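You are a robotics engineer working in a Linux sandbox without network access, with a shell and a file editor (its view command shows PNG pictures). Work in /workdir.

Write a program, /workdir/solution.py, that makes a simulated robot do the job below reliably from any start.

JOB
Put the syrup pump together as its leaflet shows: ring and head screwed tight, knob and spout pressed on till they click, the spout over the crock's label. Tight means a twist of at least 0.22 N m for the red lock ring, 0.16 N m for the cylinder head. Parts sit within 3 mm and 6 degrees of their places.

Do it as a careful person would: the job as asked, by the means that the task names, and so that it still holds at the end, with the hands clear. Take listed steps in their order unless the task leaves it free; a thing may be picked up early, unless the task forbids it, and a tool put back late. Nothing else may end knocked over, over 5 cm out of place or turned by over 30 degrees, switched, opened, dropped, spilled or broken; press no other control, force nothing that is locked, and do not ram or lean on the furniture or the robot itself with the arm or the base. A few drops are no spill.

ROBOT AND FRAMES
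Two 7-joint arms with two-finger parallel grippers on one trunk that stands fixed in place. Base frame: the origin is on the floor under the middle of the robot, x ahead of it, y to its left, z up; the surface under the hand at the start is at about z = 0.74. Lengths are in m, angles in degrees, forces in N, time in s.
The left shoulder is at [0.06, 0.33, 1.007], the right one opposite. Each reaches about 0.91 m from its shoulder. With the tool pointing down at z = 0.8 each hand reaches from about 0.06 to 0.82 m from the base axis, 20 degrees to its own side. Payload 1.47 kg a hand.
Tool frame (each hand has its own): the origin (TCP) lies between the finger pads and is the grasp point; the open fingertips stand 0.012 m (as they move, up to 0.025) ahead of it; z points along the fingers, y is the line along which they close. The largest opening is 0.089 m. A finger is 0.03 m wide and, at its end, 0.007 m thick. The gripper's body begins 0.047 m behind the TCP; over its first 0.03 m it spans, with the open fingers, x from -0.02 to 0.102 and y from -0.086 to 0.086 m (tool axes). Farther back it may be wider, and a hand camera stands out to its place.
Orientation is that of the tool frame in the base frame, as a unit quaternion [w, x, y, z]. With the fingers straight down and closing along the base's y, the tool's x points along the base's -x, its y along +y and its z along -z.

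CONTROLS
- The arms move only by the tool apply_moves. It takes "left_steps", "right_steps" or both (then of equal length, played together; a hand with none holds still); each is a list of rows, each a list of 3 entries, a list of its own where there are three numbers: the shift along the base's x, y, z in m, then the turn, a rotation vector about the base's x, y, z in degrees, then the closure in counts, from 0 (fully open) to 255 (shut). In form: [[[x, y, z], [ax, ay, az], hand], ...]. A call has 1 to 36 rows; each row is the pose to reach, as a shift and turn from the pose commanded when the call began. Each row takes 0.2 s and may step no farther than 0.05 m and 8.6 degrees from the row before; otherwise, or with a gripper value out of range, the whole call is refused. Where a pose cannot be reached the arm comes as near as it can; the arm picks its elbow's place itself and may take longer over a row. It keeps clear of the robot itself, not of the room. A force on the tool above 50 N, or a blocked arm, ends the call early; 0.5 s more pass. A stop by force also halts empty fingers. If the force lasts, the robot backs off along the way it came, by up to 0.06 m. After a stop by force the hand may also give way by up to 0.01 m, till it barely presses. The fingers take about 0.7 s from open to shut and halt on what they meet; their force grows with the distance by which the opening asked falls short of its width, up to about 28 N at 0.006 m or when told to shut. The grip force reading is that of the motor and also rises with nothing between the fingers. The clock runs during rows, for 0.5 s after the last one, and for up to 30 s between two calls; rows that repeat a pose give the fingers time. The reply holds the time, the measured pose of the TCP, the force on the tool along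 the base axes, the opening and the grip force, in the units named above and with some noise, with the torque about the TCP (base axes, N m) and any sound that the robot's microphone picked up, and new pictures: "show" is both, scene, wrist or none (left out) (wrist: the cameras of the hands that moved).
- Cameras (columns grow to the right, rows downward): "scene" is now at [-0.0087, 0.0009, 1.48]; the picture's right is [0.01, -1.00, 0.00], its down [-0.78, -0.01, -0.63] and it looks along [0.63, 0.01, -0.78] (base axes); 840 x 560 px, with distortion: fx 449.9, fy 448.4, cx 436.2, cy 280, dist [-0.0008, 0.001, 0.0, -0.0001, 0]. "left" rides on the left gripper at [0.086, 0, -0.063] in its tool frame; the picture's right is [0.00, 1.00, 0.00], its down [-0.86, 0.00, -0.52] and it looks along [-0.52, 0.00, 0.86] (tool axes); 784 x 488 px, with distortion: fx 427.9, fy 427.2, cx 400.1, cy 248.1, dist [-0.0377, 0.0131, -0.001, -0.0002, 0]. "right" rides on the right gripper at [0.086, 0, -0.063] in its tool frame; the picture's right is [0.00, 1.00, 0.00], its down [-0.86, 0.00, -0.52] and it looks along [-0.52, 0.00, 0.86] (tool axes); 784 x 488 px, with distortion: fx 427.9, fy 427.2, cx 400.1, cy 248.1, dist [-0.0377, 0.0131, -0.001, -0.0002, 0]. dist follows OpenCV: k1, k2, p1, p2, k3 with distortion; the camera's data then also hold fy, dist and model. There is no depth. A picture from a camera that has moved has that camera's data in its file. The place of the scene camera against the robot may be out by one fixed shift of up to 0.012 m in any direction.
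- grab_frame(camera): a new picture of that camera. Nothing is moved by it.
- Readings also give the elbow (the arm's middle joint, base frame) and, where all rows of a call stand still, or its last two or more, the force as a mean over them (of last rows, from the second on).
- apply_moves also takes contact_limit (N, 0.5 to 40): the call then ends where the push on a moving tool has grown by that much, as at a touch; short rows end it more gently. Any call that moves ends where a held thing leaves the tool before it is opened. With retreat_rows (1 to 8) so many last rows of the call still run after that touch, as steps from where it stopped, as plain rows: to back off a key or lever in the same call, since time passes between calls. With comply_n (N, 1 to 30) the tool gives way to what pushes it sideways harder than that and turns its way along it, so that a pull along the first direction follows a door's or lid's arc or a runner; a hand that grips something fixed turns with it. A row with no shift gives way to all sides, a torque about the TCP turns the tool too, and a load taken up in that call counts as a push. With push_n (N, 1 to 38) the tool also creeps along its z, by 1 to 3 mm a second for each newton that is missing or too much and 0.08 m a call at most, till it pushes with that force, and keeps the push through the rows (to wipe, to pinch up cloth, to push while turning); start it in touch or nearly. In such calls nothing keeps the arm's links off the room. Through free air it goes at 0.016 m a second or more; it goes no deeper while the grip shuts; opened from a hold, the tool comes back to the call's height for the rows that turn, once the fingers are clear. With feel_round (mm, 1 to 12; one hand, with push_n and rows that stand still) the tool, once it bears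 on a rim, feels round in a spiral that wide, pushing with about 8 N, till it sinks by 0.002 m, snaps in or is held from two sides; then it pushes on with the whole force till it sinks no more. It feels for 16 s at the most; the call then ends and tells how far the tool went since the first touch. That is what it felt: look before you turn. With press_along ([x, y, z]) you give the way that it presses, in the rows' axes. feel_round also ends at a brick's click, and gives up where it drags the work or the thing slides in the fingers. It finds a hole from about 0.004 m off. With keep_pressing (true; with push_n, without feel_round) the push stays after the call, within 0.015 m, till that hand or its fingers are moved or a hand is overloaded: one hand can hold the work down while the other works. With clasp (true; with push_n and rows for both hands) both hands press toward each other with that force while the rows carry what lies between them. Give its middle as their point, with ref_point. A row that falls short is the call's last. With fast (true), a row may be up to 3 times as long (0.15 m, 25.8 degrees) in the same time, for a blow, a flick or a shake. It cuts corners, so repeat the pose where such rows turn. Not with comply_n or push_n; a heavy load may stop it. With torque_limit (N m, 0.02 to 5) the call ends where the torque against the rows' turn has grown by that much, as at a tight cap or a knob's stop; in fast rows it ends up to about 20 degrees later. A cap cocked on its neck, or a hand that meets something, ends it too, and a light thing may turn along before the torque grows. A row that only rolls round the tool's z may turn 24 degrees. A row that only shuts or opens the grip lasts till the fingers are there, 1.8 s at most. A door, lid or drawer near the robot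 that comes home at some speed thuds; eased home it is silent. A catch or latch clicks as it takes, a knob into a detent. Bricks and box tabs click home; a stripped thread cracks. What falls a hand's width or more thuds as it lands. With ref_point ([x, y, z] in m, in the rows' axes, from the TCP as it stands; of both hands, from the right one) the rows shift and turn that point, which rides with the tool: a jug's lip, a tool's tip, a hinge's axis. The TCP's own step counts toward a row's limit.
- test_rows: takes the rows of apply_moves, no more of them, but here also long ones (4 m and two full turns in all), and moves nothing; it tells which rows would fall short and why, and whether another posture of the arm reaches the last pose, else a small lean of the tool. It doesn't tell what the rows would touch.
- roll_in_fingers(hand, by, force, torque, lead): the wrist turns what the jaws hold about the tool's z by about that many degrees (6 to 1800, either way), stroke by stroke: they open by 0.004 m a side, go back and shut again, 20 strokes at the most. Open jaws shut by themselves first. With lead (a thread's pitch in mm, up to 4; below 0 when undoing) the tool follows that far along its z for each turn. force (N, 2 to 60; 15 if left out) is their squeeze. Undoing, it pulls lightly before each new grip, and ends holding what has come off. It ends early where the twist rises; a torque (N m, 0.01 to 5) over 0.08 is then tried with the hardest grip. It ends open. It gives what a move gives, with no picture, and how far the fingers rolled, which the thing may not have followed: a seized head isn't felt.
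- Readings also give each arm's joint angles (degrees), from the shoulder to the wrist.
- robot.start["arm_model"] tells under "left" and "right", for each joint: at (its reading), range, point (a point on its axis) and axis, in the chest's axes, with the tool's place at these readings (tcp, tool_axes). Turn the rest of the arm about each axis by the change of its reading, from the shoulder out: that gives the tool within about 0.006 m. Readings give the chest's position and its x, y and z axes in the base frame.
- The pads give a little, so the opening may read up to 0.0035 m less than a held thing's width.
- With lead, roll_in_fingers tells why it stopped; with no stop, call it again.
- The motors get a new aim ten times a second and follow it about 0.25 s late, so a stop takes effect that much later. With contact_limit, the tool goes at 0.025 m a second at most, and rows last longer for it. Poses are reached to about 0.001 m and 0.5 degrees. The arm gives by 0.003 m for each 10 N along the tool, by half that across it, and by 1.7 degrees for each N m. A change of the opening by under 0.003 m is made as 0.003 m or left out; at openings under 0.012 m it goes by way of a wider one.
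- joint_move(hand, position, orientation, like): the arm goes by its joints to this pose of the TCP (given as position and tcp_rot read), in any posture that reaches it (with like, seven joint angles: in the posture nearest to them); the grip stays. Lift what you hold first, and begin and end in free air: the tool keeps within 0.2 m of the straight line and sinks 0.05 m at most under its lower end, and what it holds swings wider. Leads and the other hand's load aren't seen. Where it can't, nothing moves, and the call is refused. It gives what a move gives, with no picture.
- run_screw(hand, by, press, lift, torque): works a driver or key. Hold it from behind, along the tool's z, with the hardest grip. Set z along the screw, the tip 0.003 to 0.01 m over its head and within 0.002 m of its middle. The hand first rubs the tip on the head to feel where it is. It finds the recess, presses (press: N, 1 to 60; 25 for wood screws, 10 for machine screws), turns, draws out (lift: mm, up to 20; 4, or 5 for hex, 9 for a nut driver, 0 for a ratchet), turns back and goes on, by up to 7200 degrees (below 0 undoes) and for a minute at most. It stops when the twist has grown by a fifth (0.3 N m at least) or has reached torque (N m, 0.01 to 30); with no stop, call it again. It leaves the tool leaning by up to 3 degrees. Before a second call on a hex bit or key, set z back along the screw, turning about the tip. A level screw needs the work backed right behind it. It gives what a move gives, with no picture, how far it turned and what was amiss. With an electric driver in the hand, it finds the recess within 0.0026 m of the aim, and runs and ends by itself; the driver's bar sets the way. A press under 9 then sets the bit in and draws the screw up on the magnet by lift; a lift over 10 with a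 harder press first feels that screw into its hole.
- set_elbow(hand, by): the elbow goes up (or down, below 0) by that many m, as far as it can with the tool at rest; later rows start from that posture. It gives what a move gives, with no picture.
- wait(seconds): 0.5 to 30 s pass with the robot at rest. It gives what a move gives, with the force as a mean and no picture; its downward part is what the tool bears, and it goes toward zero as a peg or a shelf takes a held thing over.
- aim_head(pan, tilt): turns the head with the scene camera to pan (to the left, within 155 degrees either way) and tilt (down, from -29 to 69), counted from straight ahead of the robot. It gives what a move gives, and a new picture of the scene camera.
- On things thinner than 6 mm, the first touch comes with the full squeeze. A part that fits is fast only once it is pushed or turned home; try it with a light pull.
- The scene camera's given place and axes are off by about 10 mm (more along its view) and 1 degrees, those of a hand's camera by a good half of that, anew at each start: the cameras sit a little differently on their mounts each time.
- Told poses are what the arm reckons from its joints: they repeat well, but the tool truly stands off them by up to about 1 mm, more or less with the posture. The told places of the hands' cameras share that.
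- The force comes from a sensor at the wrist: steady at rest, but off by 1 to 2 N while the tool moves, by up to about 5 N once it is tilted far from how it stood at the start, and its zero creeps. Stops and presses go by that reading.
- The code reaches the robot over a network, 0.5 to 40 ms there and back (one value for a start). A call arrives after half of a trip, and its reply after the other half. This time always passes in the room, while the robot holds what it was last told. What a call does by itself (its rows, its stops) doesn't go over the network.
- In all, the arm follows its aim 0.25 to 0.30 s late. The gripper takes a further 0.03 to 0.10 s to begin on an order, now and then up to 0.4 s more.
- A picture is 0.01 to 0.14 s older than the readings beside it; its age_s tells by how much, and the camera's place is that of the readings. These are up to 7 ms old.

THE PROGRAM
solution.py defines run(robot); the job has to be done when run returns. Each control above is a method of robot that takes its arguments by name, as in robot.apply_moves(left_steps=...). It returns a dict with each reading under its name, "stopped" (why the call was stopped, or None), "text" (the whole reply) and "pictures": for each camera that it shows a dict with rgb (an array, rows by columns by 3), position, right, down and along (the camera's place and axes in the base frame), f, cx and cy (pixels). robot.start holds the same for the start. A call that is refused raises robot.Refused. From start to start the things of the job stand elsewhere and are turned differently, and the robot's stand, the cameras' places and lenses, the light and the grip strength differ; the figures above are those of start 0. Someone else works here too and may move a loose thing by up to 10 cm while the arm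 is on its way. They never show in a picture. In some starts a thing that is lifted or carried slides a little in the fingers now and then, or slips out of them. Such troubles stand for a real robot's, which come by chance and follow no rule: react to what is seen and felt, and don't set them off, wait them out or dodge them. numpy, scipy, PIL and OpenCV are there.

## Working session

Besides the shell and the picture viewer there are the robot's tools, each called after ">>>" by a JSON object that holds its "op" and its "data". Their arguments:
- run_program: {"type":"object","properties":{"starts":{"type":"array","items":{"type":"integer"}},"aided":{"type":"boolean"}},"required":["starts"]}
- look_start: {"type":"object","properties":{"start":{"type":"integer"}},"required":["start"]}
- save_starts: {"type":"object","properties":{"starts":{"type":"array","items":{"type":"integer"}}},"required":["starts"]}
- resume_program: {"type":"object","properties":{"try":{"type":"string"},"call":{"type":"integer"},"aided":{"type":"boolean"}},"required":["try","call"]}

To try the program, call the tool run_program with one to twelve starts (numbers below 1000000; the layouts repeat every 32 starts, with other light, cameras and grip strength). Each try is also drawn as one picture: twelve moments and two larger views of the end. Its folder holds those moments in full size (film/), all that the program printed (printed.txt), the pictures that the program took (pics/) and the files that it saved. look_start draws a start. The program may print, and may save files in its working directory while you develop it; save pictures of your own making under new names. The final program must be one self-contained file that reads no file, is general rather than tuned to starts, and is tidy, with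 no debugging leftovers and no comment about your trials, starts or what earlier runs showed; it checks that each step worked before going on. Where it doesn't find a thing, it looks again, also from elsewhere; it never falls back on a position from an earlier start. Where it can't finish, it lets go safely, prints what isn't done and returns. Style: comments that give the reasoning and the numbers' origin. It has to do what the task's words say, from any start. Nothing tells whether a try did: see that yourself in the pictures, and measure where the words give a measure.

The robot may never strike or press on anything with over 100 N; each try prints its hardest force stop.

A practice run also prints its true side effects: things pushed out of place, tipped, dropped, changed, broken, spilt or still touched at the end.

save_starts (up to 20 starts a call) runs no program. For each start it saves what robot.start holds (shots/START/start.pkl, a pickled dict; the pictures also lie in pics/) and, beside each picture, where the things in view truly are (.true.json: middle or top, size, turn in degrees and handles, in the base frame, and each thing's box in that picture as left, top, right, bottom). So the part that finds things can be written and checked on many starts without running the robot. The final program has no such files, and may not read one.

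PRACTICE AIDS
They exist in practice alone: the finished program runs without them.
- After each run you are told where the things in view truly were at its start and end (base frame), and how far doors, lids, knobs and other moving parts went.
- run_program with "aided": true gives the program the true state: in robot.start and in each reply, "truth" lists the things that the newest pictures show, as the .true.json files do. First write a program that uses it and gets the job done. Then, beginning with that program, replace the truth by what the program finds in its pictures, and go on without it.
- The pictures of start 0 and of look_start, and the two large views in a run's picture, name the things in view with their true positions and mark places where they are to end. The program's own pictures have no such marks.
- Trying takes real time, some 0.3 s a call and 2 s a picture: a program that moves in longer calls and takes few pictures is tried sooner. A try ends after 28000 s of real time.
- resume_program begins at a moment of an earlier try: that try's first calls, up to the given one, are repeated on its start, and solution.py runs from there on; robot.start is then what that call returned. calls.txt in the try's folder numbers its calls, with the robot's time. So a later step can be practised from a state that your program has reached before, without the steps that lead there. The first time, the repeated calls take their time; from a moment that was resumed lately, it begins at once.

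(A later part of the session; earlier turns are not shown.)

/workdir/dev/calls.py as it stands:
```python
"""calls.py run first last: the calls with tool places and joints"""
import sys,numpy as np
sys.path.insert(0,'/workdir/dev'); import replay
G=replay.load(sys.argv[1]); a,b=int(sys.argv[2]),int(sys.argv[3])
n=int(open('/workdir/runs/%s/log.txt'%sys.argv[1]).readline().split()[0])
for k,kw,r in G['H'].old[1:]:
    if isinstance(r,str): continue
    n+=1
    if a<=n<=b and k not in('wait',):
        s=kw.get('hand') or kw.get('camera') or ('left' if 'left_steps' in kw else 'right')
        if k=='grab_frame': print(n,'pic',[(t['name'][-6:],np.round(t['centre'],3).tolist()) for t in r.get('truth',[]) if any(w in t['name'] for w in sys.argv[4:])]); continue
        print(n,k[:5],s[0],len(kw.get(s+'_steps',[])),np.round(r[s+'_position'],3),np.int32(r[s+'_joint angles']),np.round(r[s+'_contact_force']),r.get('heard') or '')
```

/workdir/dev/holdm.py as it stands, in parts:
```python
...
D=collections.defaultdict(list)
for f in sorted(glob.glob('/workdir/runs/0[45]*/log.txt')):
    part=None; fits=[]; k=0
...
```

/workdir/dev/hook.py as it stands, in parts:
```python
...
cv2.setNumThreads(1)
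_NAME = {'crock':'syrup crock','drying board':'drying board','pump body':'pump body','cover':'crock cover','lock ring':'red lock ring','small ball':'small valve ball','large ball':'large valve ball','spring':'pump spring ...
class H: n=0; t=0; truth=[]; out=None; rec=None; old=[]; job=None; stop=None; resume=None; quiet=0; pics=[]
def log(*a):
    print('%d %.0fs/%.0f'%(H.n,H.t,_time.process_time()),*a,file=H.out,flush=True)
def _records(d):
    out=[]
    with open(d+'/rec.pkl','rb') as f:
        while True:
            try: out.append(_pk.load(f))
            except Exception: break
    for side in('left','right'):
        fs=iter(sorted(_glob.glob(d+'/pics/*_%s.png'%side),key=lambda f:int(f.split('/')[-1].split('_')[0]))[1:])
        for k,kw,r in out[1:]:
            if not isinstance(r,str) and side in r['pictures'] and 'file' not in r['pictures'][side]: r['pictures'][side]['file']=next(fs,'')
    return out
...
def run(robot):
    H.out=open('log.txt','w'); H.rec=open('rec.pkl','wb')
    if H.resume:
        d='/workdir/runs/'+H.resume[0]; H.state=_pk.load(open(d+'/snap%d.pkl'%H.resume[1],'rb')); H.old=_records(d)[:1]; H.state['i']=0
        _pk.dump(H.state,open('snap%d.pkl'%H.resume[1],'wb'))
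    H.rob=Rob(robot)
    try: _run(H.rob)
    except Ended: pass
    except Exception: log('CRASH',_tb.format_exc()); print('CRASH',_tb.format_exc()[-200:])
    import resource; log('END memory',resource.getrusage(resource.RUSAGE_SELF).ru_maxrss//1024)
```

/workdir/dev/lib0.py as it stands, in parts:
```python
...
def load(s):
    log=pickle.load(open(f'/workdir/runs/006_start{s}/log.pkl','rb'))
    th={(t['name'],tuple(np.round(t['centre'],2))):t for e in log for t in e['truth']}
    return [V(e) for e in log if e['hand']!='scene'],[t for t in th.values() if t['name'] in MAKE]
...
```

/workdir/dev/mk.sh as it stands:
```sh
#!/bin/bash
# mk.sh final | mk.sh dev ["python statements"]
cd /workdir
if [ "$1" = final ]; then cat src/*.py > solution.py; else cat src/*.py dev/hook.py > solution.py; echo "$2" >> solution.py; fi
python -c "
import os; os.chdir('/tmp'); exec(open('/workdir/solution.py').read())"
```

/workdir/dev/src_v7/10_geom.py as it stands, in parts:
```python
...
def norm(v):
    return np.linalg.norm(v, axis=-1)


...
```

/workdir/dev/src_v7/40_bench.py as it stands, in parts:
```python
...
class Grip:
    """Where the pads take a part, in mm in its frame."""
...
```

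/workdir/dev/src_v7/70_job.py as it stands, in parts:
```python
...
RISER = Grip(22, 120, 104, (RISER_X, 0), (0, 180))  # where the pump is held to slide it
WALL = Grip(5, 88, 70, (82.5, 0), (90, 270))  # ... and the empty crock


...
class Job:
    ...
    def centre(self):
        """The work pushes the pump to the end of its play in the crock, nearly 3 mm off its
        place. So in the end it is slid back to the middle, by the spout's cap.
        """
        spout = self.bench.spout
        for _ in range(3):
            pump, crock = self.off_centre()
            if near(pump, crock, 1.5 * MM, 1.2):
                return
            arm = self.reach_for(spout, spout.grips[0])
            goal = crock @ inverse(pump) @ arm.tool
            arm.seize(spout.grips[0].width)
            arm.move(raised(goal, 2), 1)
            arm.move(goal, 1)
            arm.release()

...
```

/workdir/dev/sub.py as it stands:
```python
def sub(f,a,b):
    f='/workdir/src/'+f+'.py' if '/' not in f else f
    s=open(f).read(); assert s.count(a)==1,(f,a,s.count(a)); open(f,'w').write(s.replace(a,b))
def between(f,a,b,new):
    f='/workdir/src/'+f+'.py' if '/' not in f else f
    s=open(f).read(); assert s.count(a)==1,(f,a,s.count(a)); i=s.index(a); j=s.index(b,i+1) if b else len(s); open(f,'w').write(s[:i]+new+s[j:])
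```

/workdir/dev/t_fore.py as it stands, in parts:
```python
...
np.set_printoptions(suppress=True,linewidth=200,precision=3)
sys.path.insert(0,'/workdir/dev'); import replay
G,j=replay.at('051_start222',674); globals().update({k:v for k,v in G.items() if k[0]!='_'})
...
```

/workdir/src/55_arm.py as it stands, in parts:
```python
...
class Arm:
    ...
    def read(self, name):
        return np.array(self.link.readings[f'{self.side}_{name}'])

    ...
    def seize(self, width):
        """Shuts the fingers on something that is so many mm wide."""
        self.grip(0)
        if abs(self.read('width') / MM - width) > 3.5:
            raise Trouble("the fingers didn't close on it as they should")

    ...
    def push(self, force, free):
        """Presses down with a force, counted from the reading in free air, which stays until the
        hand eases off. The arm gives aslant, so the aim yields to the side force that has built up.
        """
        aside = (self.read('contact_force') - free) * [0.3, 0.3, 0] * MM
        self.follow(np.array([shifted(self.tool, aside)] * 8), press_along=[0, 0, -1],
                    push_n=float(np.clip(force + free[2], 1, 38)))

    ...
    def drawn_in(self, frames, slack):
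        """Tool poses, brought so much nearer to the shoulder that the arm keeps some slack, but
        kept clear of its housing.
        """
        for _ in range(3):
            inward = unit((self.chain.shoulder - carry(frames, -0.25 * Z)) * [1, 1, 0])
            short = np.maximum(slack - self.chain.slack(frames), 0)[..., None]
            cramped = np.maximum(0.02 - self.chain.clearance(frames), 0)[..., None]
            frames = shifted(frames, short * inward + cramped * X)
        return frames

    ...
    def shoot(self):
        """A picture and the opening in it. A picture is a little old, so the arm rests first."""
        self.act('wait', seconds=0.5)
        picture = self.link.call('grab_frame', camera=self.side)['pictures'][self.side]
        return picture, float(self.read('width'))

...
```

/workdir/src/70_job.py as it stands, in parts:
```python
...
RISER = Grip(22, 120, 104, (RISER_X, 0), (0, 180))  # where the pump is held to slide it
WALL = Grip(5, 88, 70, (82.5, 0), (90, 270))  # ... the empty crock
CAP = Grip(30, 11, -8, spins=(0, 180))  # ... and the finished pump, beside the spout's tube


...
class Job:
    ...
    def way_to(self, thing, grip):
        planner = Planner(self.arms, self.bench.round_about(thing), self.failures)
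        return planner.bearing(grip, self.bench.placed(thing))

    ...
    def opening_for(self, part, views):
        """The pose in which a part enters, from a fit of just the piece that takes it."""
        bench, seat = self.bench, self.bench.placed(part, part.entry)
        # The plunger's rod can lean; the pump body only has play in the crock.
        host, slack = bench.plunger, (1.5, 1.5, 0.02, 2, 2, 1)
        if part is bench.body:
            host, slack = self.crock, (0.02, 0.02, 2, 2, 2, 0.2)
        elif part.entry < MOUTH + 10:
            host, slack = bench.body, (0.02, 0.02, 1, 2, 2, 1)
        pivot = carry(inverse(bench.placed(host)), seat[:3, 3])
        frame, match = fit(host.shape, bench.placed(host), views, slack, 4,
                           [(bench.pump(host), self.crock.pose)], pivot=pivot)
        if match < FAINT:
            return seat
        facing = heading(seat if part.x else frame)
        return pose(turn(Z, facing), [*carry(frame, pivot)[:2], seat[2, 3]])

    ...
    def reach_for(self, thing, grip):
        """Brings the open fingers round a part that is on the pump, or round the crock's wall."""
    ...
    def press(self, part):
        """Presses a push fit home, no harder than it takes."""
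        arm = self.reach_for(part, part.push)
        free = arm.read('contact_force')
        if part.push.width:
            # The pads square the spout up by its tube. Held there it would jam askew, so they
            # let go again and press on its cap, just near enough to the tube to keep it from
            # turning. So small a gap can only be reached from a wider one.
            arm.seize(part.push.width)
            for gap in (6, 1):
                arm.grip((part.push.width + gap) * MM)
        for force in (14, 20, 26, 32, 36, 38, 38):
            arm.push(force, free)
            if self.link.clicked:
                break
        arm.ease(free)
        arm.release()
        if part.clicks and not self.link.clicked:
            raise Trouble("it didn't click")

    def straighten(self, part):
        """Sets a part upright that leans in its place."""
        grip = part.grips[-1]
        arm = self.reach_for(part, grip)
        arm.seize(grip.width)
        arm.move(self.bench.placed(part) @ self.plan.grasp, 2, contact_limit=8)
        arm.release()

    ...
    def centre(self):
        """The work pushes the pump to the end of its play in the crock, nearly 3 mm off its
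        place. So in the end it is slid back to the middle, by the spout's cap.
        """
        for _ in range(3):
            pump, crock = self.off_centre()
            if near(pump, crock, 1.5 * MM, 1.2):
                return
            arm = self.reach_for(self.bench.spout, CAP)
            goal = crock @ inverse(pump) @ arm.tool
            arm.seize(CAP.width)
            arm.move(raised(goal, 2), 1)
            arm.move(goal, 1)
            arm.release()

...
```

```bash
cd /workdir && export OMP_NUM_THREADS=1 OPENBLAS_NUM_THREADS=1; cat > dev/spouts.py <<'E'
"""spouts.py glob: the spout's true yaw against the body before and after the press, and against the crock in the end"""
import sys,glob,pickle,numpy as np,re
np.set_printoptions(suppress=True,precision=1)
w=lambda a:(a+180)%360-180
for d in sorted(glob.glob('/workdir/runs/'+sys.argv[1])):
    try: L=open(d+'/log.txt').read()
    except: continue
    if 'DONE spout' not in L: continue
    s=L[L.rindex('== spout'):L.index('DONE spout')]
    b=re.findall(r'bearing w12 \S+ (\w+) .*?pick (hd\S+ ln\d+)',s); pushes=re.findall(r'(\d+) \S+ +push (\d+) (\[.*?\]) (\[.*?\])',s)
    if not pushes: print(d[-12:],'no push'); continue
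    N=int(pushes[0][0]); n=int(L.split()[0])-1; before=after=last=None
    with open(d+'/rec.pkl','rb') as f:
        try:
            while True:
                k,kw,r=pickle.load(f)
                if isinstance(r,str): continue
                n+=1
                if k=='grab_frame':
                    t={x['name']:x for x in r['truth']}
                    if all(m in t for m in('syrup crock','pump body','pump spout')):
                        if n<N: before=t
                        else: after=after or t; last=t
        except EOFError: pass
    def y(t,m):
        if not t: return np.nan
        return w(t['pump spout']['yaw']-t[m]['yaw'])
    c=last['syrup crock']; a=np.radians(c['yaw']-90); v=np.subtract(last['pump spout']['centre'],c['centre'])[:2]*1e3
    print(d[-12:],'body: %3.0f -> %3.0f -> %3.0f'%(y(before,'pump body'),y(after,'pump body'),y(last,'pump body')),'crock %3.0f'%y(last,'syrup crock'),'side %4.1f'%(v@[-np.sin(a),np.cos(a)]),*b[-1],len(pushes),pushes[0][3].replace('  ',' '))
E
python dev/spouts.py '05*'
```

```text
050_start200 body:   0 ->   1 ->   0 crock   1 side  0.6 left hd-0 ln0 2 [-2.6 -0.9 12.4]
050_start204 body:   0 ->   0 ->   0 crock  -1 side -1.0 right hd-1 ln0 3 [-1.3 -3.6 14.4]
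050_start205 body:   0 ->   0 ->  -1 crock   0 side  0.0 left hd-13 ln0 4 [-3.1 0.3 13.9]
050_start209 body:   0 ->   0 ->   0 crock   0 side  0.1 right hd1 ln0 2 [-1.3 -2.4 12.8]
050_start210 body:  -1 ->   0 ->   0 crock   0 side  1.2 right hd-6 ln0 2 [-2.2 -2.4 13.7]
050_start212 body:   0 ->   0 ->   0 crock  -1 side -1.4 right hd24 ln0 3 [-3.3 -2.7 14. ]
050_start213 body:   0 ->   0 ->   0 crock  -1 side -1.8 right hd176 ln0 2 [-1.4 -3.1 13.6]
050_start214 body:   2 ->   1 ->   1 crock   1 side -0.8 left hd-7 ln0 3 [-2.1 1.7 14.1]
050_start215 body:   0 ->  -3 ->  -3 crock  -2 side -1.0 left hd11 ln0 2 [-2.5 1. 13.5]
050_start216 body:   0 ->   1 ->   1 crock   0 side -0.0 left hd-2 ln0 2 [-1.9 1.6 13.8]
050_start217 body:   0 ->  -1 ->   0 crock   0 side  0.1 right hd-11 ln0 2 [-1.3 -1.9 14.5]
050_start218 body:   0 ->   1 ->   1 crock   2 side  1.8 left hd-10 ln0 2 [-1.3 1.1 13.4]
051_start219 body:   0 ->   0 ->   0 crock   0 side -0.3 left hd-33 ln0 1 [-1.7 1.4 12.4]
051_start220 body:   0 ->   1 ->   1 crock   0 side -2.5 right hd6 ln22 3 [-3.8 -0.8 12.8]
051_start222 body:   0 ->   0 ->   0 crock   1 side  0.3 left hd24 ln0 3 [-2.6 1.6 13.8]
051_start223 body:   1 ->   0 ->   0 crock   0 side  0.5 left hd-8 ln0 1 [-3.9 4.2 11.2]
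051_start224 body:  -1 ->   0 ->   0 crock  -1 side -0.6 left hd-2 ln0 2 [-2.  1.1 14. ]
051_start225 body:   3 ->   0 ->   0 crock  -1 side -2.8 right hd8 ln0 4 [-2.3 -3. 14.3]
051_start228 body:   0 ->   0 ->  -1 crock   0 side -0.6 left hd38 ln0 4 [-0.7 1.1 13. ]
051_start229 body:   0 ->   0 ->   0 crock   0 side  0.4 right hd23 ln0 2 [-1.4 -2.5 14.2]
051_start232 body:   0 ->   0 ->   0 crock   1 side  1.6 left hd0 ln0 2 [-2.9 1. 15.3]
052_start229 body:   1 ->  -2 ->  -3 crock  -3 side -1.7 right hd-4 ln0 2 [-2.4 -3.5 14.1]
052_start300 body:   0 ->  -1 ->  -1 crock   0 side  1.0 right hd-1 ln0 3 [-2. -3.5 13.6]
052_start301 body:   1 ->   1 ->   0 crock   1 side  1.4 left hd-12 ln0 3 [-3.7 0.7 15.6]
052_start302 body:  -1 ->   0 ->   0 crock   0 side -1.4 right hd-7 ln0 4 [-1.2 -1.9 13.7]
052_start303 body:  -1 ->   0 ->   0 crock   0 side  0.9 left hd-8 ln0 4 [-2.8 0.9 14.7]
052_start304 body:   0 ->   0 ->   0 crock  -1 side -2.2 right hd10 ln0 2 [-1.8 -1.9 13.7]
052_start305 body:   1 ->   1 ->   0 crock   1 side  1.6 right hd-1 ln0 4 [-0.4 -2.4 15.1]
052_start306 body:  -4 ->   1 ->   0 crock   0 side  1.2 right hd-6 ln0 3 [-3. -1.1 12.4]
052_start307 body:   0 ->   0 ->   0 crock   1 side  1.6 left hd0 ln0 3 [-3.9 2.3 13. ]
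052_start308 body:   0 ->   0 ->   0 crock  -1 side -2.2 right hd22 ln0 3 [-4.1 -1.9 14.1]
052_start309 body:   0 ->  -1 ->   0 crock   0 side  1.3 left hd-5 ln0 4 [-3.5 3. 16. ]
052_start310 body:  -1 ->   0 ->   1 crock   1 side  1.1 left hd-6 ln0 2 [-2.4 1.6 13.5]
053_start311 body:  -2 ->  -4 ->  -4 crock  -3 side -0.8 left hd10 ln0 3 [-5.3 1.5 15.2]
053_start312 body:   0 ->   2 ->   1 crock   1 side  0.4 left hd-2 ln0 2 [-1.1 2.2 14. ]
053_start313 body:   0 ->   1 ->   0 crock   0 side -1.2 right hd-10 ln0 4 [-3.2 -3.5 15.4]
053_start314 body:   0 ->   1 ->   0 crock   1 side  0.7 right hd-11 ln0 3 [-2.8 -2.7 14.7]
053_start315 body:   0 ->   1 ->   1 crock   0 side -1.3 right hd-10 ln7 2 [-3.1 -3. 12.6]
053_start316 body:   0 ->   1 ->   1 crock   1 side -2.4 right hd8 ln22 4 [-3. -2.4 14.6]
053_start317 body:   1 ->   0 ->  -1 crock  -1 side -1.8 right hd1 ln0 3 [-0.7 -1.4 13.4]
053_start318 body:   0 ->  -1 ->   0 crock   0 side -0.0 left hd11 ln0 4 [-2.1 0.7 14.2]
053_start319 body:   0 ->  -4 ->  -4 crock  -5 side -4.6 left hd-9 ln0 2 [-4.8 1.6 15.2]
053_start320 body:   0 ->   0 ->   0 crock   1 side  1.3 left hd-3 ln0 3 [-2.2 2.2 12.1]
053_start321 body:   0 ->   0 ->   0 crock   1 side  0.6 right hd7 ln0 3 [-0.4 -2. 12.5]
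053_start322 body:   0 ->   0 ->   0 crock   0 side  0.4 right hd-3 ln0 4 [-1.4 -2.3 14.3]
```

```bash
cd /workdir && export OMP_NUM_THREADS=1 OPENBLAS_NUM_THREADS=1; python dev/calls.py 053_start314 666 674; grep -n "find crock" runs/053_start314/log.txt | tail -12 | cut -c1-130
```

```text
666 pic []
667 apply l 16 [0.655 0.04  0.977] [21 33  6 70 -4 69  2] [0. 0. 0.] 
668 apply l 8 [0.655 0.039 0.977] [21 33  6 71 -3 68  2] [-3.  1. 14.] 
669 apply l 8 [0.654 0.039 0.976] [21 33  6 72 -3 67  2] [-3.  1. 19.] 
670 apply l 8 [0.654 0.039 0.975] [21 32  6 72 -3 67  2] [-0.  1.  2.] snap
671 apply l 1 [0.654 0.04  0.976] [21 32  6 72 -3 67  2] [-0.  0.  3.] 
672 apply l 4 [0.65  0.041 1.01 ] [21 31  6 68 -3 72  2] [0. 0. 0.] 
673 apply l 3 [0.65  0.041 1.038] [22 32  6 62 -3 77  2] [-0.  0. -0.] 
674 apply l 1 [0.65  0.041 1.039] [22 32  6 62 -3 77  2] [-0.  0.  0.] 
319:619 1024s/130   find crock m0.37 [0.61  0.048 0.79 ] hd169.5 ln0.0 err[ 1.4  0.1 -0.1] true hd171 ln0
345:662 1096s/145   find crock m0.31 [0.611 0.048 0.79 ] hd169.0 ln0.0 err[ 1.6 -0.1 -0.2] true hd171 ln0
355:687 1143s/154   find crock m0.32 [0.611 0.047 0.789] hd169.5 ln0.0 err[ 1.5 -0.8 -0.6] true hd171 ln0
356:698 1166s/162   find crock m0.33 [0.611 0.047 0.789] hd169.4 ln0.0 err[ 1.6 -0.5 -0.9] true hd171 ln0
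357:709 1187s/170   find crock m0.18 [0.663 0.079 0.79 ] hd71.8 ln0.0 err[54.1 31.  -0.2] true hd171 ln0
358:722 1213s/178   find crock m0.18 [0.582 0.087 0.79 ] hd79.4 ln0.0 err[-27.3  39.    0. ] true hd171 ln0
359:735 1236s/185   find crock m0.12 [0.801 0.205 0.79 ] hd-88.7 ln0.0 err[192.4 157.3   0. ] true hd171 ln0
360:750 1262s/192   find crock m0.15 [ 0.784 -0.496  0.79 ] hd89.9 ln0.0 err[ 175.5 -543.8   -0. ] true hd171 ln0
361:764 1288s/200   find crock m0.11 [0.898 0.194 0.79 ] hd93.9 ln0.0 err[288.6 145.8   0. ] true hd171 ln0
362:778 1314s/207   find crock m0.12 [ 0.669 -0.197  0.798] hd-179.9 ln0.0 err[  60.3 -245.4    8. ] true hd171 ln0
363:794 1343s/214   find crock m0.10 [0.155 0.511 0.79 ] hd179.8 ln0.0 err[-454.   463.    -0.1] true hd171 ln0
364:810 1373s/222   find crock m0.13 [ 0.455 -0.487  0.79 ] hd-90.0 ln0.0 err[-154.2 -535.     0. ] true hd171 ln0
```

```bash
cd /workdir && export OMP_NUM_THREADS=1 OPENBLAS_NUM_THREADS=1; cat > /tmp/w.py <<'E'
import sys,pickle
for d,a,b in(('053_start319',702,709),):
    n=-1
    with open('/workdir/runs/'+d+'/rec.pkl','rb') as f:
        while n<b:
            k,kw,r=pickle.load(f)
            if isinstance(r,str): continue
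            n+=1
            if n>=a: print(n,kw.get('left_steps',[[0,0,0]])[-1][2],r['left_width'],r['left_grip_force'],r['left_position'],r['left_tcp_rot'],r['left_contact_force'],r['left_torque'])
E
python /tmp/w.py; for d in 053_start319 053_start311 052_start229 050_start215 053_start316 052_start309; do echo $d $(grep -h "== spout\|== centring" runs/$d/log.txt | cut -d' ' -f1 | head -3) $(ls runs/$d | grep snap | sed 's/snap//;s/.pkl//' | sort -n | tail -3); done; grep -c "OFF seen" runs/05[23]*/log.txt | grep -v ":1$"; grep -h "OFF seen" runs/053_start31[1-6]/log.txt | cut -c1-130 | head -12
```

```text
702 191 0.022 0.1 [0.5053, 0.139, 0.9145] [0.001, 0.997, -0.073, 0.001] [-1.1, -0.4, 1.1] [0.06, -0.18, 0.0]
703 255 0.0116 28.1 [0.5054, 0.1391, 0.9146] [0.001, 0.997, -0.073, 0.001] [-1.2, -0.2, 1.2] [0.09, -0.19, 0.0]
704 203 0.0184 0.1 [0.5054, 0.1391, 0.9146] [0.001, 0.997, -0.073, 0.001] [-1.2, -0.5, 1.0] [0.09, -0.2, 0.0]
705 217 0.0136 0.0 [0.5054, 0.1391, 0.9146] [0.001, 0.997, -0.073, 0.001] [-1.3, -0.5, 1.0] [0.08, -0.21, -0.01]
706 217 0.014 1.3 [0.5061, 0.1389, 0.9092] [0.001, 0.997, -0.073, 0.002] [-4.8, 1.6, 15.2] [0.2, 0.06, 0.0]
707 217 0.0132 24.2 [0.506, 0.1381, 0.9088] [-0.003, 0.997, -0.078, 0.003] [-3.3, 1.5, 19.6] [0.27, 0.08, -0.35]
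708 217 0.0128 6.3 [0.5042, 0.1395, 0.9096] [-0.003, 0.997, -0.076, 0.0] [-0.7, -1.0, 1.0] [0.23, -0.15, -0.12]
709 189 0.0228 0.1 [0.5042, 0.1397, 0.9095] [-0.003, 0.997, -0.077, 0.001] [-1.0, -0.7, 0.7] [0.12, -0.16, 0.0]
053_start319 656 718 656 718 772
053_start311 655 747 655 747 763
052_start229 699 763 699 763 815
050_start215 628 719 628 719 735
053_start316 654 741 770 741 931 933
052_start309 667 730 773 667 730 823
runs/052_start229/log.txt:2
runs/052_start301/log.txt:2
runs/052_start302/log.txt:2
runs/052_start303/log.txt:2
runs/052_start304/log.txt:2
runs/052_start305/log.txt:2
runs/052_start306/log.txt:2
runs/052_start307/log.txt:2
runs/052_start308/log.txt:2
runs/052_start309/log.txt:3
runs/052_start310/log.txt:2
runs/053_start312/log.txt:2
runs/053_start313/log.txt:2
runs/053_start314/log.txt:2
runs/053_start316/log.txt:7
runs/053_start317/log.txt:2
runs/053_start318/log.txt:2
runs/053_start319/log.txt:2
runs/053_start320/log.txt:2
runs/053_start321/log.txt:2
runs/053_start322/log.txt:2
763 1280s/186   OFF seen [-1.4 -0.4  0. ] 0.9 ('pump body', [-2.0, 0.0, 1.0]) ('crock cover', [-2.0, -1.0, 2.0]) [0.491, 0.118, 0.
770 1238s/152   OFF seen [-1.9 -0.3  0. ] -1.3 ('pump body', [-1.0, 0.0, -2.0]) ('crock cover', [-2.0, 0.0, -1.0]) [0.57, 0.158, 0
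806 1284s/155   OFF seen [-0.1 -0.3  0. ] -0.2 ('pump body', [0.0, 0.0, 0.0]) ('crock cover', [0.0, 0.0, 0.0]) [0.57, 0.158, 0.79]
765 1210s/123   OFF seen [-2.1  0.1  0. ] 0.7 ('pump body', [-2.0, 1.0, 0.0]) ('crock cover', [-2.0, 1.0, 1.0]) [0.587, 0.085, 0.7
803 1265s/126   OFF seen [0.4 0.3 0. ] -0.5 ('pump body', [0.0, 1.0, 0.0]) ('crock cover', [1.0, 1.0, 0.0]) [0.587, 0.085, 0.79] -
901 1520s/244   OFF seen [-1.7 -0.6  0. ] -0.9 ('pump body', [-1.0, 0.0, -1.0]) ('crock cover', [-2.0, 0.0, -1.0]) [0.609, 0.048, 
939 1574s/246   OFF seen [ 0.2 -0.   0. ] 0.2 ('pump body', [1.0, 0.0, 1.0]) ('crock cover', [0.0, 0.0, 0.0]) [0.609, 0.048, 0.79]
827 1270s/96   OFF seen [ 1.2 -0.4  0. ] -0.2 ('pump body', [1.0, 0.0, -1.0]) ('crock cover', [1.0, 0.0, 0.0]) [0.694, -0.033, 0.7
757 1159s/98   OFF seen [-0.6 -1.8  0. ] 0.2 ('pump body', [-1.0, -2.0, 0.0]) ('crock cover', [-1.0, -2.0, 0.0]) [0.681, 0.002, 0.
786 1208s/108   OFF seen [-0.3 -1.9  0. ] 0.2 ('pump body', [-1.0, -2.0, 0.0]) ('crock cover', [-1.0, -2.0, 0.0]) [0.681, 0.002, 0
815 1250s/112   OFF seen [-0.5 -1.7  0. ] 0.2 ('pump body', [-1.0, -2.0, 0.0]) ('crock cover', [-1.0, -2.0, 0.0]) [0.681, 0.002, 0
844 1292s/116   OFF seen [-0.5 -1.7  0. ] 0.2 ('pump body', [-1.0, -2.0, 0.0]) ('crock cover', [-1.0, -2.0, 0.0]) [0.681, 0.002, 0
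```

```bash
cd /workdir && export OMP_NUM_THREADS=1 OPENBLAS_NUM_THREADS=1; cat > /tmp/e.py <<'E'
import sys; sys.path.insert(0,'/workdir/dev')
from sub import *
sub('70_job','for gap in (6, 1):','for gap in (6, 0):')
sub('70_job','''WALL = Grip(5, 88, 70, (82.5, 0), (90, 270))  # ... the empty crock
CAP = Grip(30, 11, -8, spins=(0, 180))  # ... and the finished pump, beside the spout's tube
''','''WALL = Grip(5, 88, 70, (82.5, 0), (90, 270))  # ... and the empty crock
''')
sub('70_job','''        for _ in range(3):
            pump, crock''','''        spout = self.bench.spout
        for _ in range(3):
            pump, crock''')
sub('70_job','self.reach_for(self.bench.spout, CAP)','self.reach_for(spout, spout.push)')
sub('70_job','arm.seize(CAP.width)','arm.seize(spout.push.width)')
sub('70_job',"by the spout's cap.","by the spout.")
E
python /tmp/e.py; cat > dev/auto_resume.py <<'E'
_run2=run
def run(robot):
    for d,n in CASES:
        s=_pk.load(open('/workdir/runs/%s/snap%d.pkl'%(d,n),'rb'))['readings']
        if all(norm(np.subtract(s[k],robot.start[k]))<.002 for k in('left_position','right_position')): H.resume=(d,n)
    print(H.resume); _run2(robot)
E
dev/mk.sh dev "CASES=[('053_start319',656),('053_start311',655),('052_start229',699),('050_start215',628),('053_start316',654),('052_start309',667)]
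$(cat dev/auto_resume.py)"
```

```text
(no output)
```

>>> {"op": "resume_program", "data": {"try": "053_start319", "call": 656, "aided": true}}

```text
start 319: the program ran to its end; ended at 1149 s after 82 calls; force stops 0; side effects: none; picture: runs/054_start319/film.png
truly, at the start (base frame, m): syrup crock middle [0.444, 0.15, 0.79], turned 82.0 degrees; pump body middle [0.526, 0.291, 0.804], turned -77.0 degrees; crock cover middle [0.558, 0.459, 0.748], turned -98.0 degrees; large valve ball middle [0.346, -0.081, 0.749], turned 176.0 degrees; small valve ball middle [0.711, -0.01, 0.746], turned 163.0 degrees; pump spring middle [0.572, 0.106, 0.775], turned -36.0 degrees; plunger middle [0.35, 0.039, 0.787], turned 60.0 degrees; portion collar middle [0.677, 0.247, 0.746], turned -46.0 degrees; portion collar middle [0.552, 0.04, 0.754], turned -105.0 degrees; red lock ring middle [0.363, 0.268, 0.746], turned -104.0 degrees; cylinder head middle [0.369, 0.451, 0.748], turned 47.0 degrees; pump knob middle [0.694, 0.142, 0.753], turned 117.0 degrees; pump spout middle [0.491, -0.095, 0.775], turned -90.0 degrees; black roller middle [0.575, -0.205, 0.765], turned -90.0 degrees; drying board middle [0.515, -0.03, 0.754], turned -90.0 degrees; red roller middle [0.575, -0.267, 0.765], turned -90.0 degrees
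truly, at the end (base frame, m): syrup crock middle [0.444, 0.15, 0.79], turned 82.0 degrees; pump body middle [0.445, 0.149, 0.81], turned 81.0 degrees; crock cover middle [0.444, 0.15, 0.848], turned 81.0 degrees; plunger middle [0.405, 0.155, 0.887], turned -30.0 degrees; portion collar middle [0.405, 0.155, 0.898], turned 81.0 degrees; portion collar middle [0.405, 0.155, 0.886], turned -93.0 degrees; red lock ring middle [0.405, 0.155, 0.849], turned 151.0 degrees; cylinder head middle [0.405, 0.155, 0.872], turned 133.0 degrees; pump knob middle [0.405, 0.155, 0.937], turned 170.0 degrees; pump spout middle [0.526, 0.135, 0.885], turned 80.0 degrees; brass thumb nut middle [0.38, -0.504, 0.748], turned -90.0 degrees; green nozzle cap middle [0.38, -0.566, 0.75], turned -90.0 degrees; brass thumb nut middle [0.38, -0.442, 0.748], turned -90.0 degrees; batter nozzle middle [0.38, -0.635, 0.769], turned -90.0 degrees; nozzle holder middle [0.38, -0.635, 0.753], turned -90.0 degrees; roller frame middle [0.525, -0.56, 0.806], turned -90.0 degrees
('053_start319', 656)
The pump is together.
```

>>> {"op": "resume_program", "data": {"try": "053_start311", "call": 655, "aided": true}}

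```text
start 311: the program ran to its end; ended at 1421 s after 205 calls; force stops 0; side effects: none; picture: runs/055_start311/film.png
truly, at the start (base frame, m): syrup crock middle [0.492, 0.12, 0.79], turned 102.0 degrees; pump body middle [0.492, 0.255, 0.804], turned -86.0 degrees; crock cover middle [0.523, 0.4, 0.748], turned -82.0 degrees; large valve ball middle [0.652, 0.001, 0.749], turned -6.0 degrees; small valve ball middle [0.355, 0.293, 0.746], turned 147.0 degrees; pump spring middle [0.303, -0.067, 0.775], turned -140.0 degrees; plunger middle [0.323, 0.082, 0.787], turned -175.0 degrees; portion collar middle [0.332, 0.002, 0.754], turned -10.0 degrees; red lock ring middle [0.306, 0.161, 0.746], turned 104.0 degrees; cylinder head middle [0.378, 0.363, 0.748], turned -9.0 degrees; pump knob middle [0.504, -0.175, 0.761], turned 2.0 degrees; pump spout middle [0.696, -0.157, 0.752], turned 81.0 degrees; black roller middle [0.525, -0.255, 0.765], turned -90.0 degrees; drying board middle [0.465, -0.08, 0.754], turned -90.0 degrees; red roller middle [0.525, -0.317, 0.765], turned -90.0 degrees; roller cradle middle [0.525, -0.348, 0.755], turned -90.0 degrees
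truly, at the end (base frame, m): syrup crock middle [0.491, 0.118, 0.79], turned 102.0 degrees; pump body middle [0.491, 0.118, 0.81], turned 103.0 degrees; crock cover middle [0.491, 0.117, 0.848], turned 103.0 degrees; plunger middle [0.452, 0.11, 0.887], turned 77.0 degrees; portion collar middle [0.452, 0.11, 0.898], turned 36.0 degrees; portion collar middle [0.452, 0.11, 0.886], turned -22.0 degrees; red lock ring middle [0.452, 0.109, 0.849], turned -164.0 degrees; cylinder head middle [0.452, 0.109, 0.872], turned 171.0 degrees; pump knob middle [0.452, 0.11, 0.937], turned 123.0 degrees; pump spout middle [0.571, 0.136, 0.885], turned 102.0 degrees; brass thumb nut middle [0.33, -0.492, 0.748], turned -90.0 degrees; brass thumb nut middle [0.33, -0.554, 0.748], turned -90.0 degrees; green nozzle cap middle [0.33, -0.616, 0.75], turned -90.0 degrees; batter nozzle middle [0.33, -0.685, 0.769], turned -90.0 degrees; roller frame middle [0.475, -0.61, 0.806], turned -90.0 degrees; crumb pan middle [0.35, -0.35, 0.749], turned -90.0 degrees
('053_start311', 655)
The pump is together.
```

>>> {"op": "resume_program", "data": {"try": "053_start316", "call": 654, "aided": true}}

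```text
start 316: the program ran to its end; ended at 1206 s after 139 calls; force stops 0; side effects: none; picture: runs/056_start316/film.png
truly, at the start (base frame, m): syrup crock middle [0.68, 0.002, 0.79], turned 98.0 degrees; pump body middle [0.632, 0.143, 0.804], turned -90.0 degrees; crock cover middle [0.71, 0.268, 0.748], turned -92.0 degrees; large valve ball middle [0.531, -0.041, 0.749], turned 92.0 degrees; small valve ball middle [0.534, -0.149, 0.754], turned 1.0 degrees; pump spring middle [0.468, -0.035, 0.775], turned -55.0 degrees; plunger middle [0.634, -0.119, 0.795], turned 168.0 degrees; portion collar middle [0.836, -0.263, 0.746], turned 89.0 degrees; portion collar middle [0.459, -0.263, 0.746], turned 172.0 degrees; red lock ring middle [0.486, 0.048, 0.746], turned -118.0 degrees; cylinder head middle [0.566, 0.241, 0.748], turned 90.0 degrees; pump knob middle [0.897, -0.149, 0.753], turned -159.0 degrees; pump spout middle [0.591, -0.245, 0.775], turned -90.0 degrees; drying board middle [0.615, -0.18, 0.754], turned -90.0 degrees; crumb pan middle [0.5, -0.45, 0.749], turned -90.0 degrees; black roller middle [0.675, -0.355, 0.765], turned -90.0 degrees
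truly, at the end (base frame, m): syrup crock middle [0.681, 0.002, 0.79], turned 98.0 degrees; pump body middle [0.682, 0.001, 0.81], turned 98.0 degrees; crock cover middle [0.682, 0.002, 0.848], turned 99.0 degrees; large valve ball middle [0.642, -0.005, 0.771], turned 111.0 degrees; small valve ball middle [0.732, 0.008, 0.859], turned 12.0 degrees; pump spring middle [0.642, -0.005, 0.805], turned 83.0 degrees; plunger middle [0.642, -0.004, 0.887], turned 139.0 degrees; portion collar middle [0.642, -0.005, 0.886], turned 94.0 degrees; portion collar middle [0.643, -0.004, 0.898], turned 141.0 degrees; red lock ring middle [0.642, -0.005, 0.849], turned 177.0 degrees; cylinder head middle [0.642, -0.005, 0.872], turned 94.0 degrees; pump knob middle [0.642, -0.004, 0.937], turned -150.0 degrees; pump spout middle [0.763, 0.013, 0.885], turned 99.0 degrees; brass thumb nut middle [0.48, -0.592, 0.748], turned -90.0 degrees; crumb pan middle [0.5, -0.45, 0.749], turned -90.0 degrees; brass thumb nut middle [0.48, -0.654, 0.748], turned -90.0 degrees
('053_start316', 654)
The pump is together.
```

```bash
cd /workdir; for d in 054_start319 055_start311 056_start316; do echo $d; grep "push\|OFF\|HEARD\|STOP\|TROUBLE\|bearing" runs/$d/log.txt | cut -c1-140; done
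```

```text
054_start319
690 1072s/4   bearing w12 0.7 left pad[ 0.  0. 15.] pick hd-9 ln0 place hd-9 ln0
706 1094s/5     push 14 [0.506 0.139 0.91 ] [-4.5  1.4 14.2]
707 1096s/5    HEARD snap
707 1096s/5     push 20 [0.506 0.139 0.909] [-7.5  2.4 21. ]
736 1144s/18   OFF seen [ 0.7 -0.3  0. ] -1.1 ('pump body', [1.0, -1.0, -1.0]) ('crock cover', [0.0, 0.0, -1.0]) [0.444, 0.15, 0.79] 82.0
055_start311
655 0s/2   bearing w22 5.9 left pad[ 0.  0. 13.] pick hd12 ln0 place hd12 ln0
679 1111s/43   bearing w22 5.9 right pad[ 0.  0. 13.] pick hd12 ln7 place hd12 ln7
718 1191s/62   bearing w12 0.9 left pad[ 0.  0. 15.] pick hd10 ln0 place hd10 ln0
736 1229s/74     push 14 [0.552 0.129 0.911] [-4.6  1.3 13.5]
737 1231s/74     push 20 [0.552 0.129 0.911] [-5.7  2.8 20.8]
738 1233s/74     push 26 [0.552 0.129 0.911] [-5.   2.3 25.4]
739 1235s/74    HEARD snap
739 1235s/74     push 32 [0.551 0.129 0.91 ] [-6.4  2.2 31.3]
766 1272s/76   OFF seen [-2.3  0.6  0. ] 0.2 ('pump body', [-2.0, 1.0, 1.0]) ('crock cover', [-3.0, 0.0, 1.0]) [0.491, 0.118, 0.79] 102.0
766 1272s/76   bearing w12 0.8 left pad[ 0.  0. 15.] pick hd13 ln0 place hd13 ln0
802 1324s/78   OFF seen [ 1.5 -0.6  0. ] 0.3 ('pump body', [2.0, 0.0, 1.0]) ('crock cover', [1.0, -1.0, 1.0]) [0.491, 0.118, 0.79] 102.0
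802 1324s/78   bearing w12 0.8 left pad[ 0.  0. 15.] pick hd13 ln0 place hd13 ln0
838 1385s/91   OFF seen [ 1.6 -0.8  0. ] 0.2 ('pump body', [2.0, -1.0, 1.0]) ('crock cover', [1.0, -1.0, 1.0]) [0.491, 0.118, 0.79] 102.0
838 1385s/92   bearing w12 0.8 left pad[ 0.  0. 15.] pick hd13 ln0 place hd13 ln0
056_start316
654 0s/3   bearing none
708 1090s/15   bearing w12 2.9 right pad[-0.  0. 20.] pick hd9 ln22 place hd9 ln22
724 1112s/16     push 14 [0.738 0.009 0.913] [-4.3 -3.5 14.1]
725 1114s/16     push 20 [0.738 0.009 0.913] [-5.7 -3.9 20.2]
726 1116s/16     push 26 [0.738 0.009 0.913] [-6.2 -3.8 27.3]
727 1118s/16    HEARD snap
727 1118s/16     push 32 [0.736 0.009 0.912] [-7.2 -5.  32.1]
757 1154s/17   OFF seen [ 1.1 -1.4  0. ] -0.1 ('pump body', [1.0, -2.0, 0.0]) ('crock cover', [1.0, -1.0, 0.0]) [0.681, 0.002, 0.79] 98.0
757 1154s/18   bearing w12 2.9 right pad[-0.  0. 20.] pick hd8 ln22 place hd8 ln22
791 1202s/20   OFF seen [ 0.7 -0.4  0. ] 0.4 ('pump body', [1.0, -1.0, 0.0]) ('crock cover', [1.0, 0.0, 1.0]) [0.681, 0.002, 0.79] 98.0
```

```bash
cd /workdir && export OMP_NUM_THREADS=1 OPENBLAS_NUM_THREADS=1; cat > /tmp/e.py <<'E'
import sys; sys.path.insert(0,'/workdir/dev')
from sub import *
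sub('70_job','''        spout = self.bench.spout
        for _ in range(3):
            pump, crock''','''        spout = self.bench.spout
        by_cap = replace(spout.grips[0], spins=(0, 180))  # with the fingers beside the tube
        grip = by_cap if self.way_to(spout, by_cap).arm else spout.push
        for _ in range(3):
            pump, crock''')
sub('70_job','self.reach_for(spout, spout.push)','self.reach_for(spout, grip)')
sub('70_job','arm.seize(spout.push.width)','arm.seize(grip.width)')
sub('70_job','''            # let go again and press on its cap, just near enough to the tube to keep it from
            # turning. So small a gap can only be reached from a wider one.
''','''            # let go again and press on its cap, under a millimetre clear of the tube, which keeps
            # it from turning. So small a gap can only be reached from a wider one.
''')
E
python /tmp/e.py; sed -n '/def centre/,/def collect/p' src/70_job.py; awk 'length>100' src/*.py; dev/mk.sh dev && echo built
```

```text
    def centre(self):
        """The work pushes the pump to the end of its play in the crock, nearly 3 mm off its
        place. So in the end it is slid back to the middle, by the spout.
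        """
        spout = self.bench.spout
        by_cap = replace(spout.grips[0], spins=(0, 180))  # with the fingers beside the tube
        grip = by_cap if self.way_to(spout, by_cap).arm else spout.push
        for _ in range(3):
            pump, crock = self.off_centre()
            if near(pump, crock, 1.5 * MM, 1.2):
                return
            arm = self.reach_for(spout, grip)
            goal = crock @ inverse(pump) @ arm.tool
            arm.seize(grip.width)
            arm.move(raised(goal, 2), 1)
            arm.move(goal, 1)
            arm.release()

    def collect(self):
built
```

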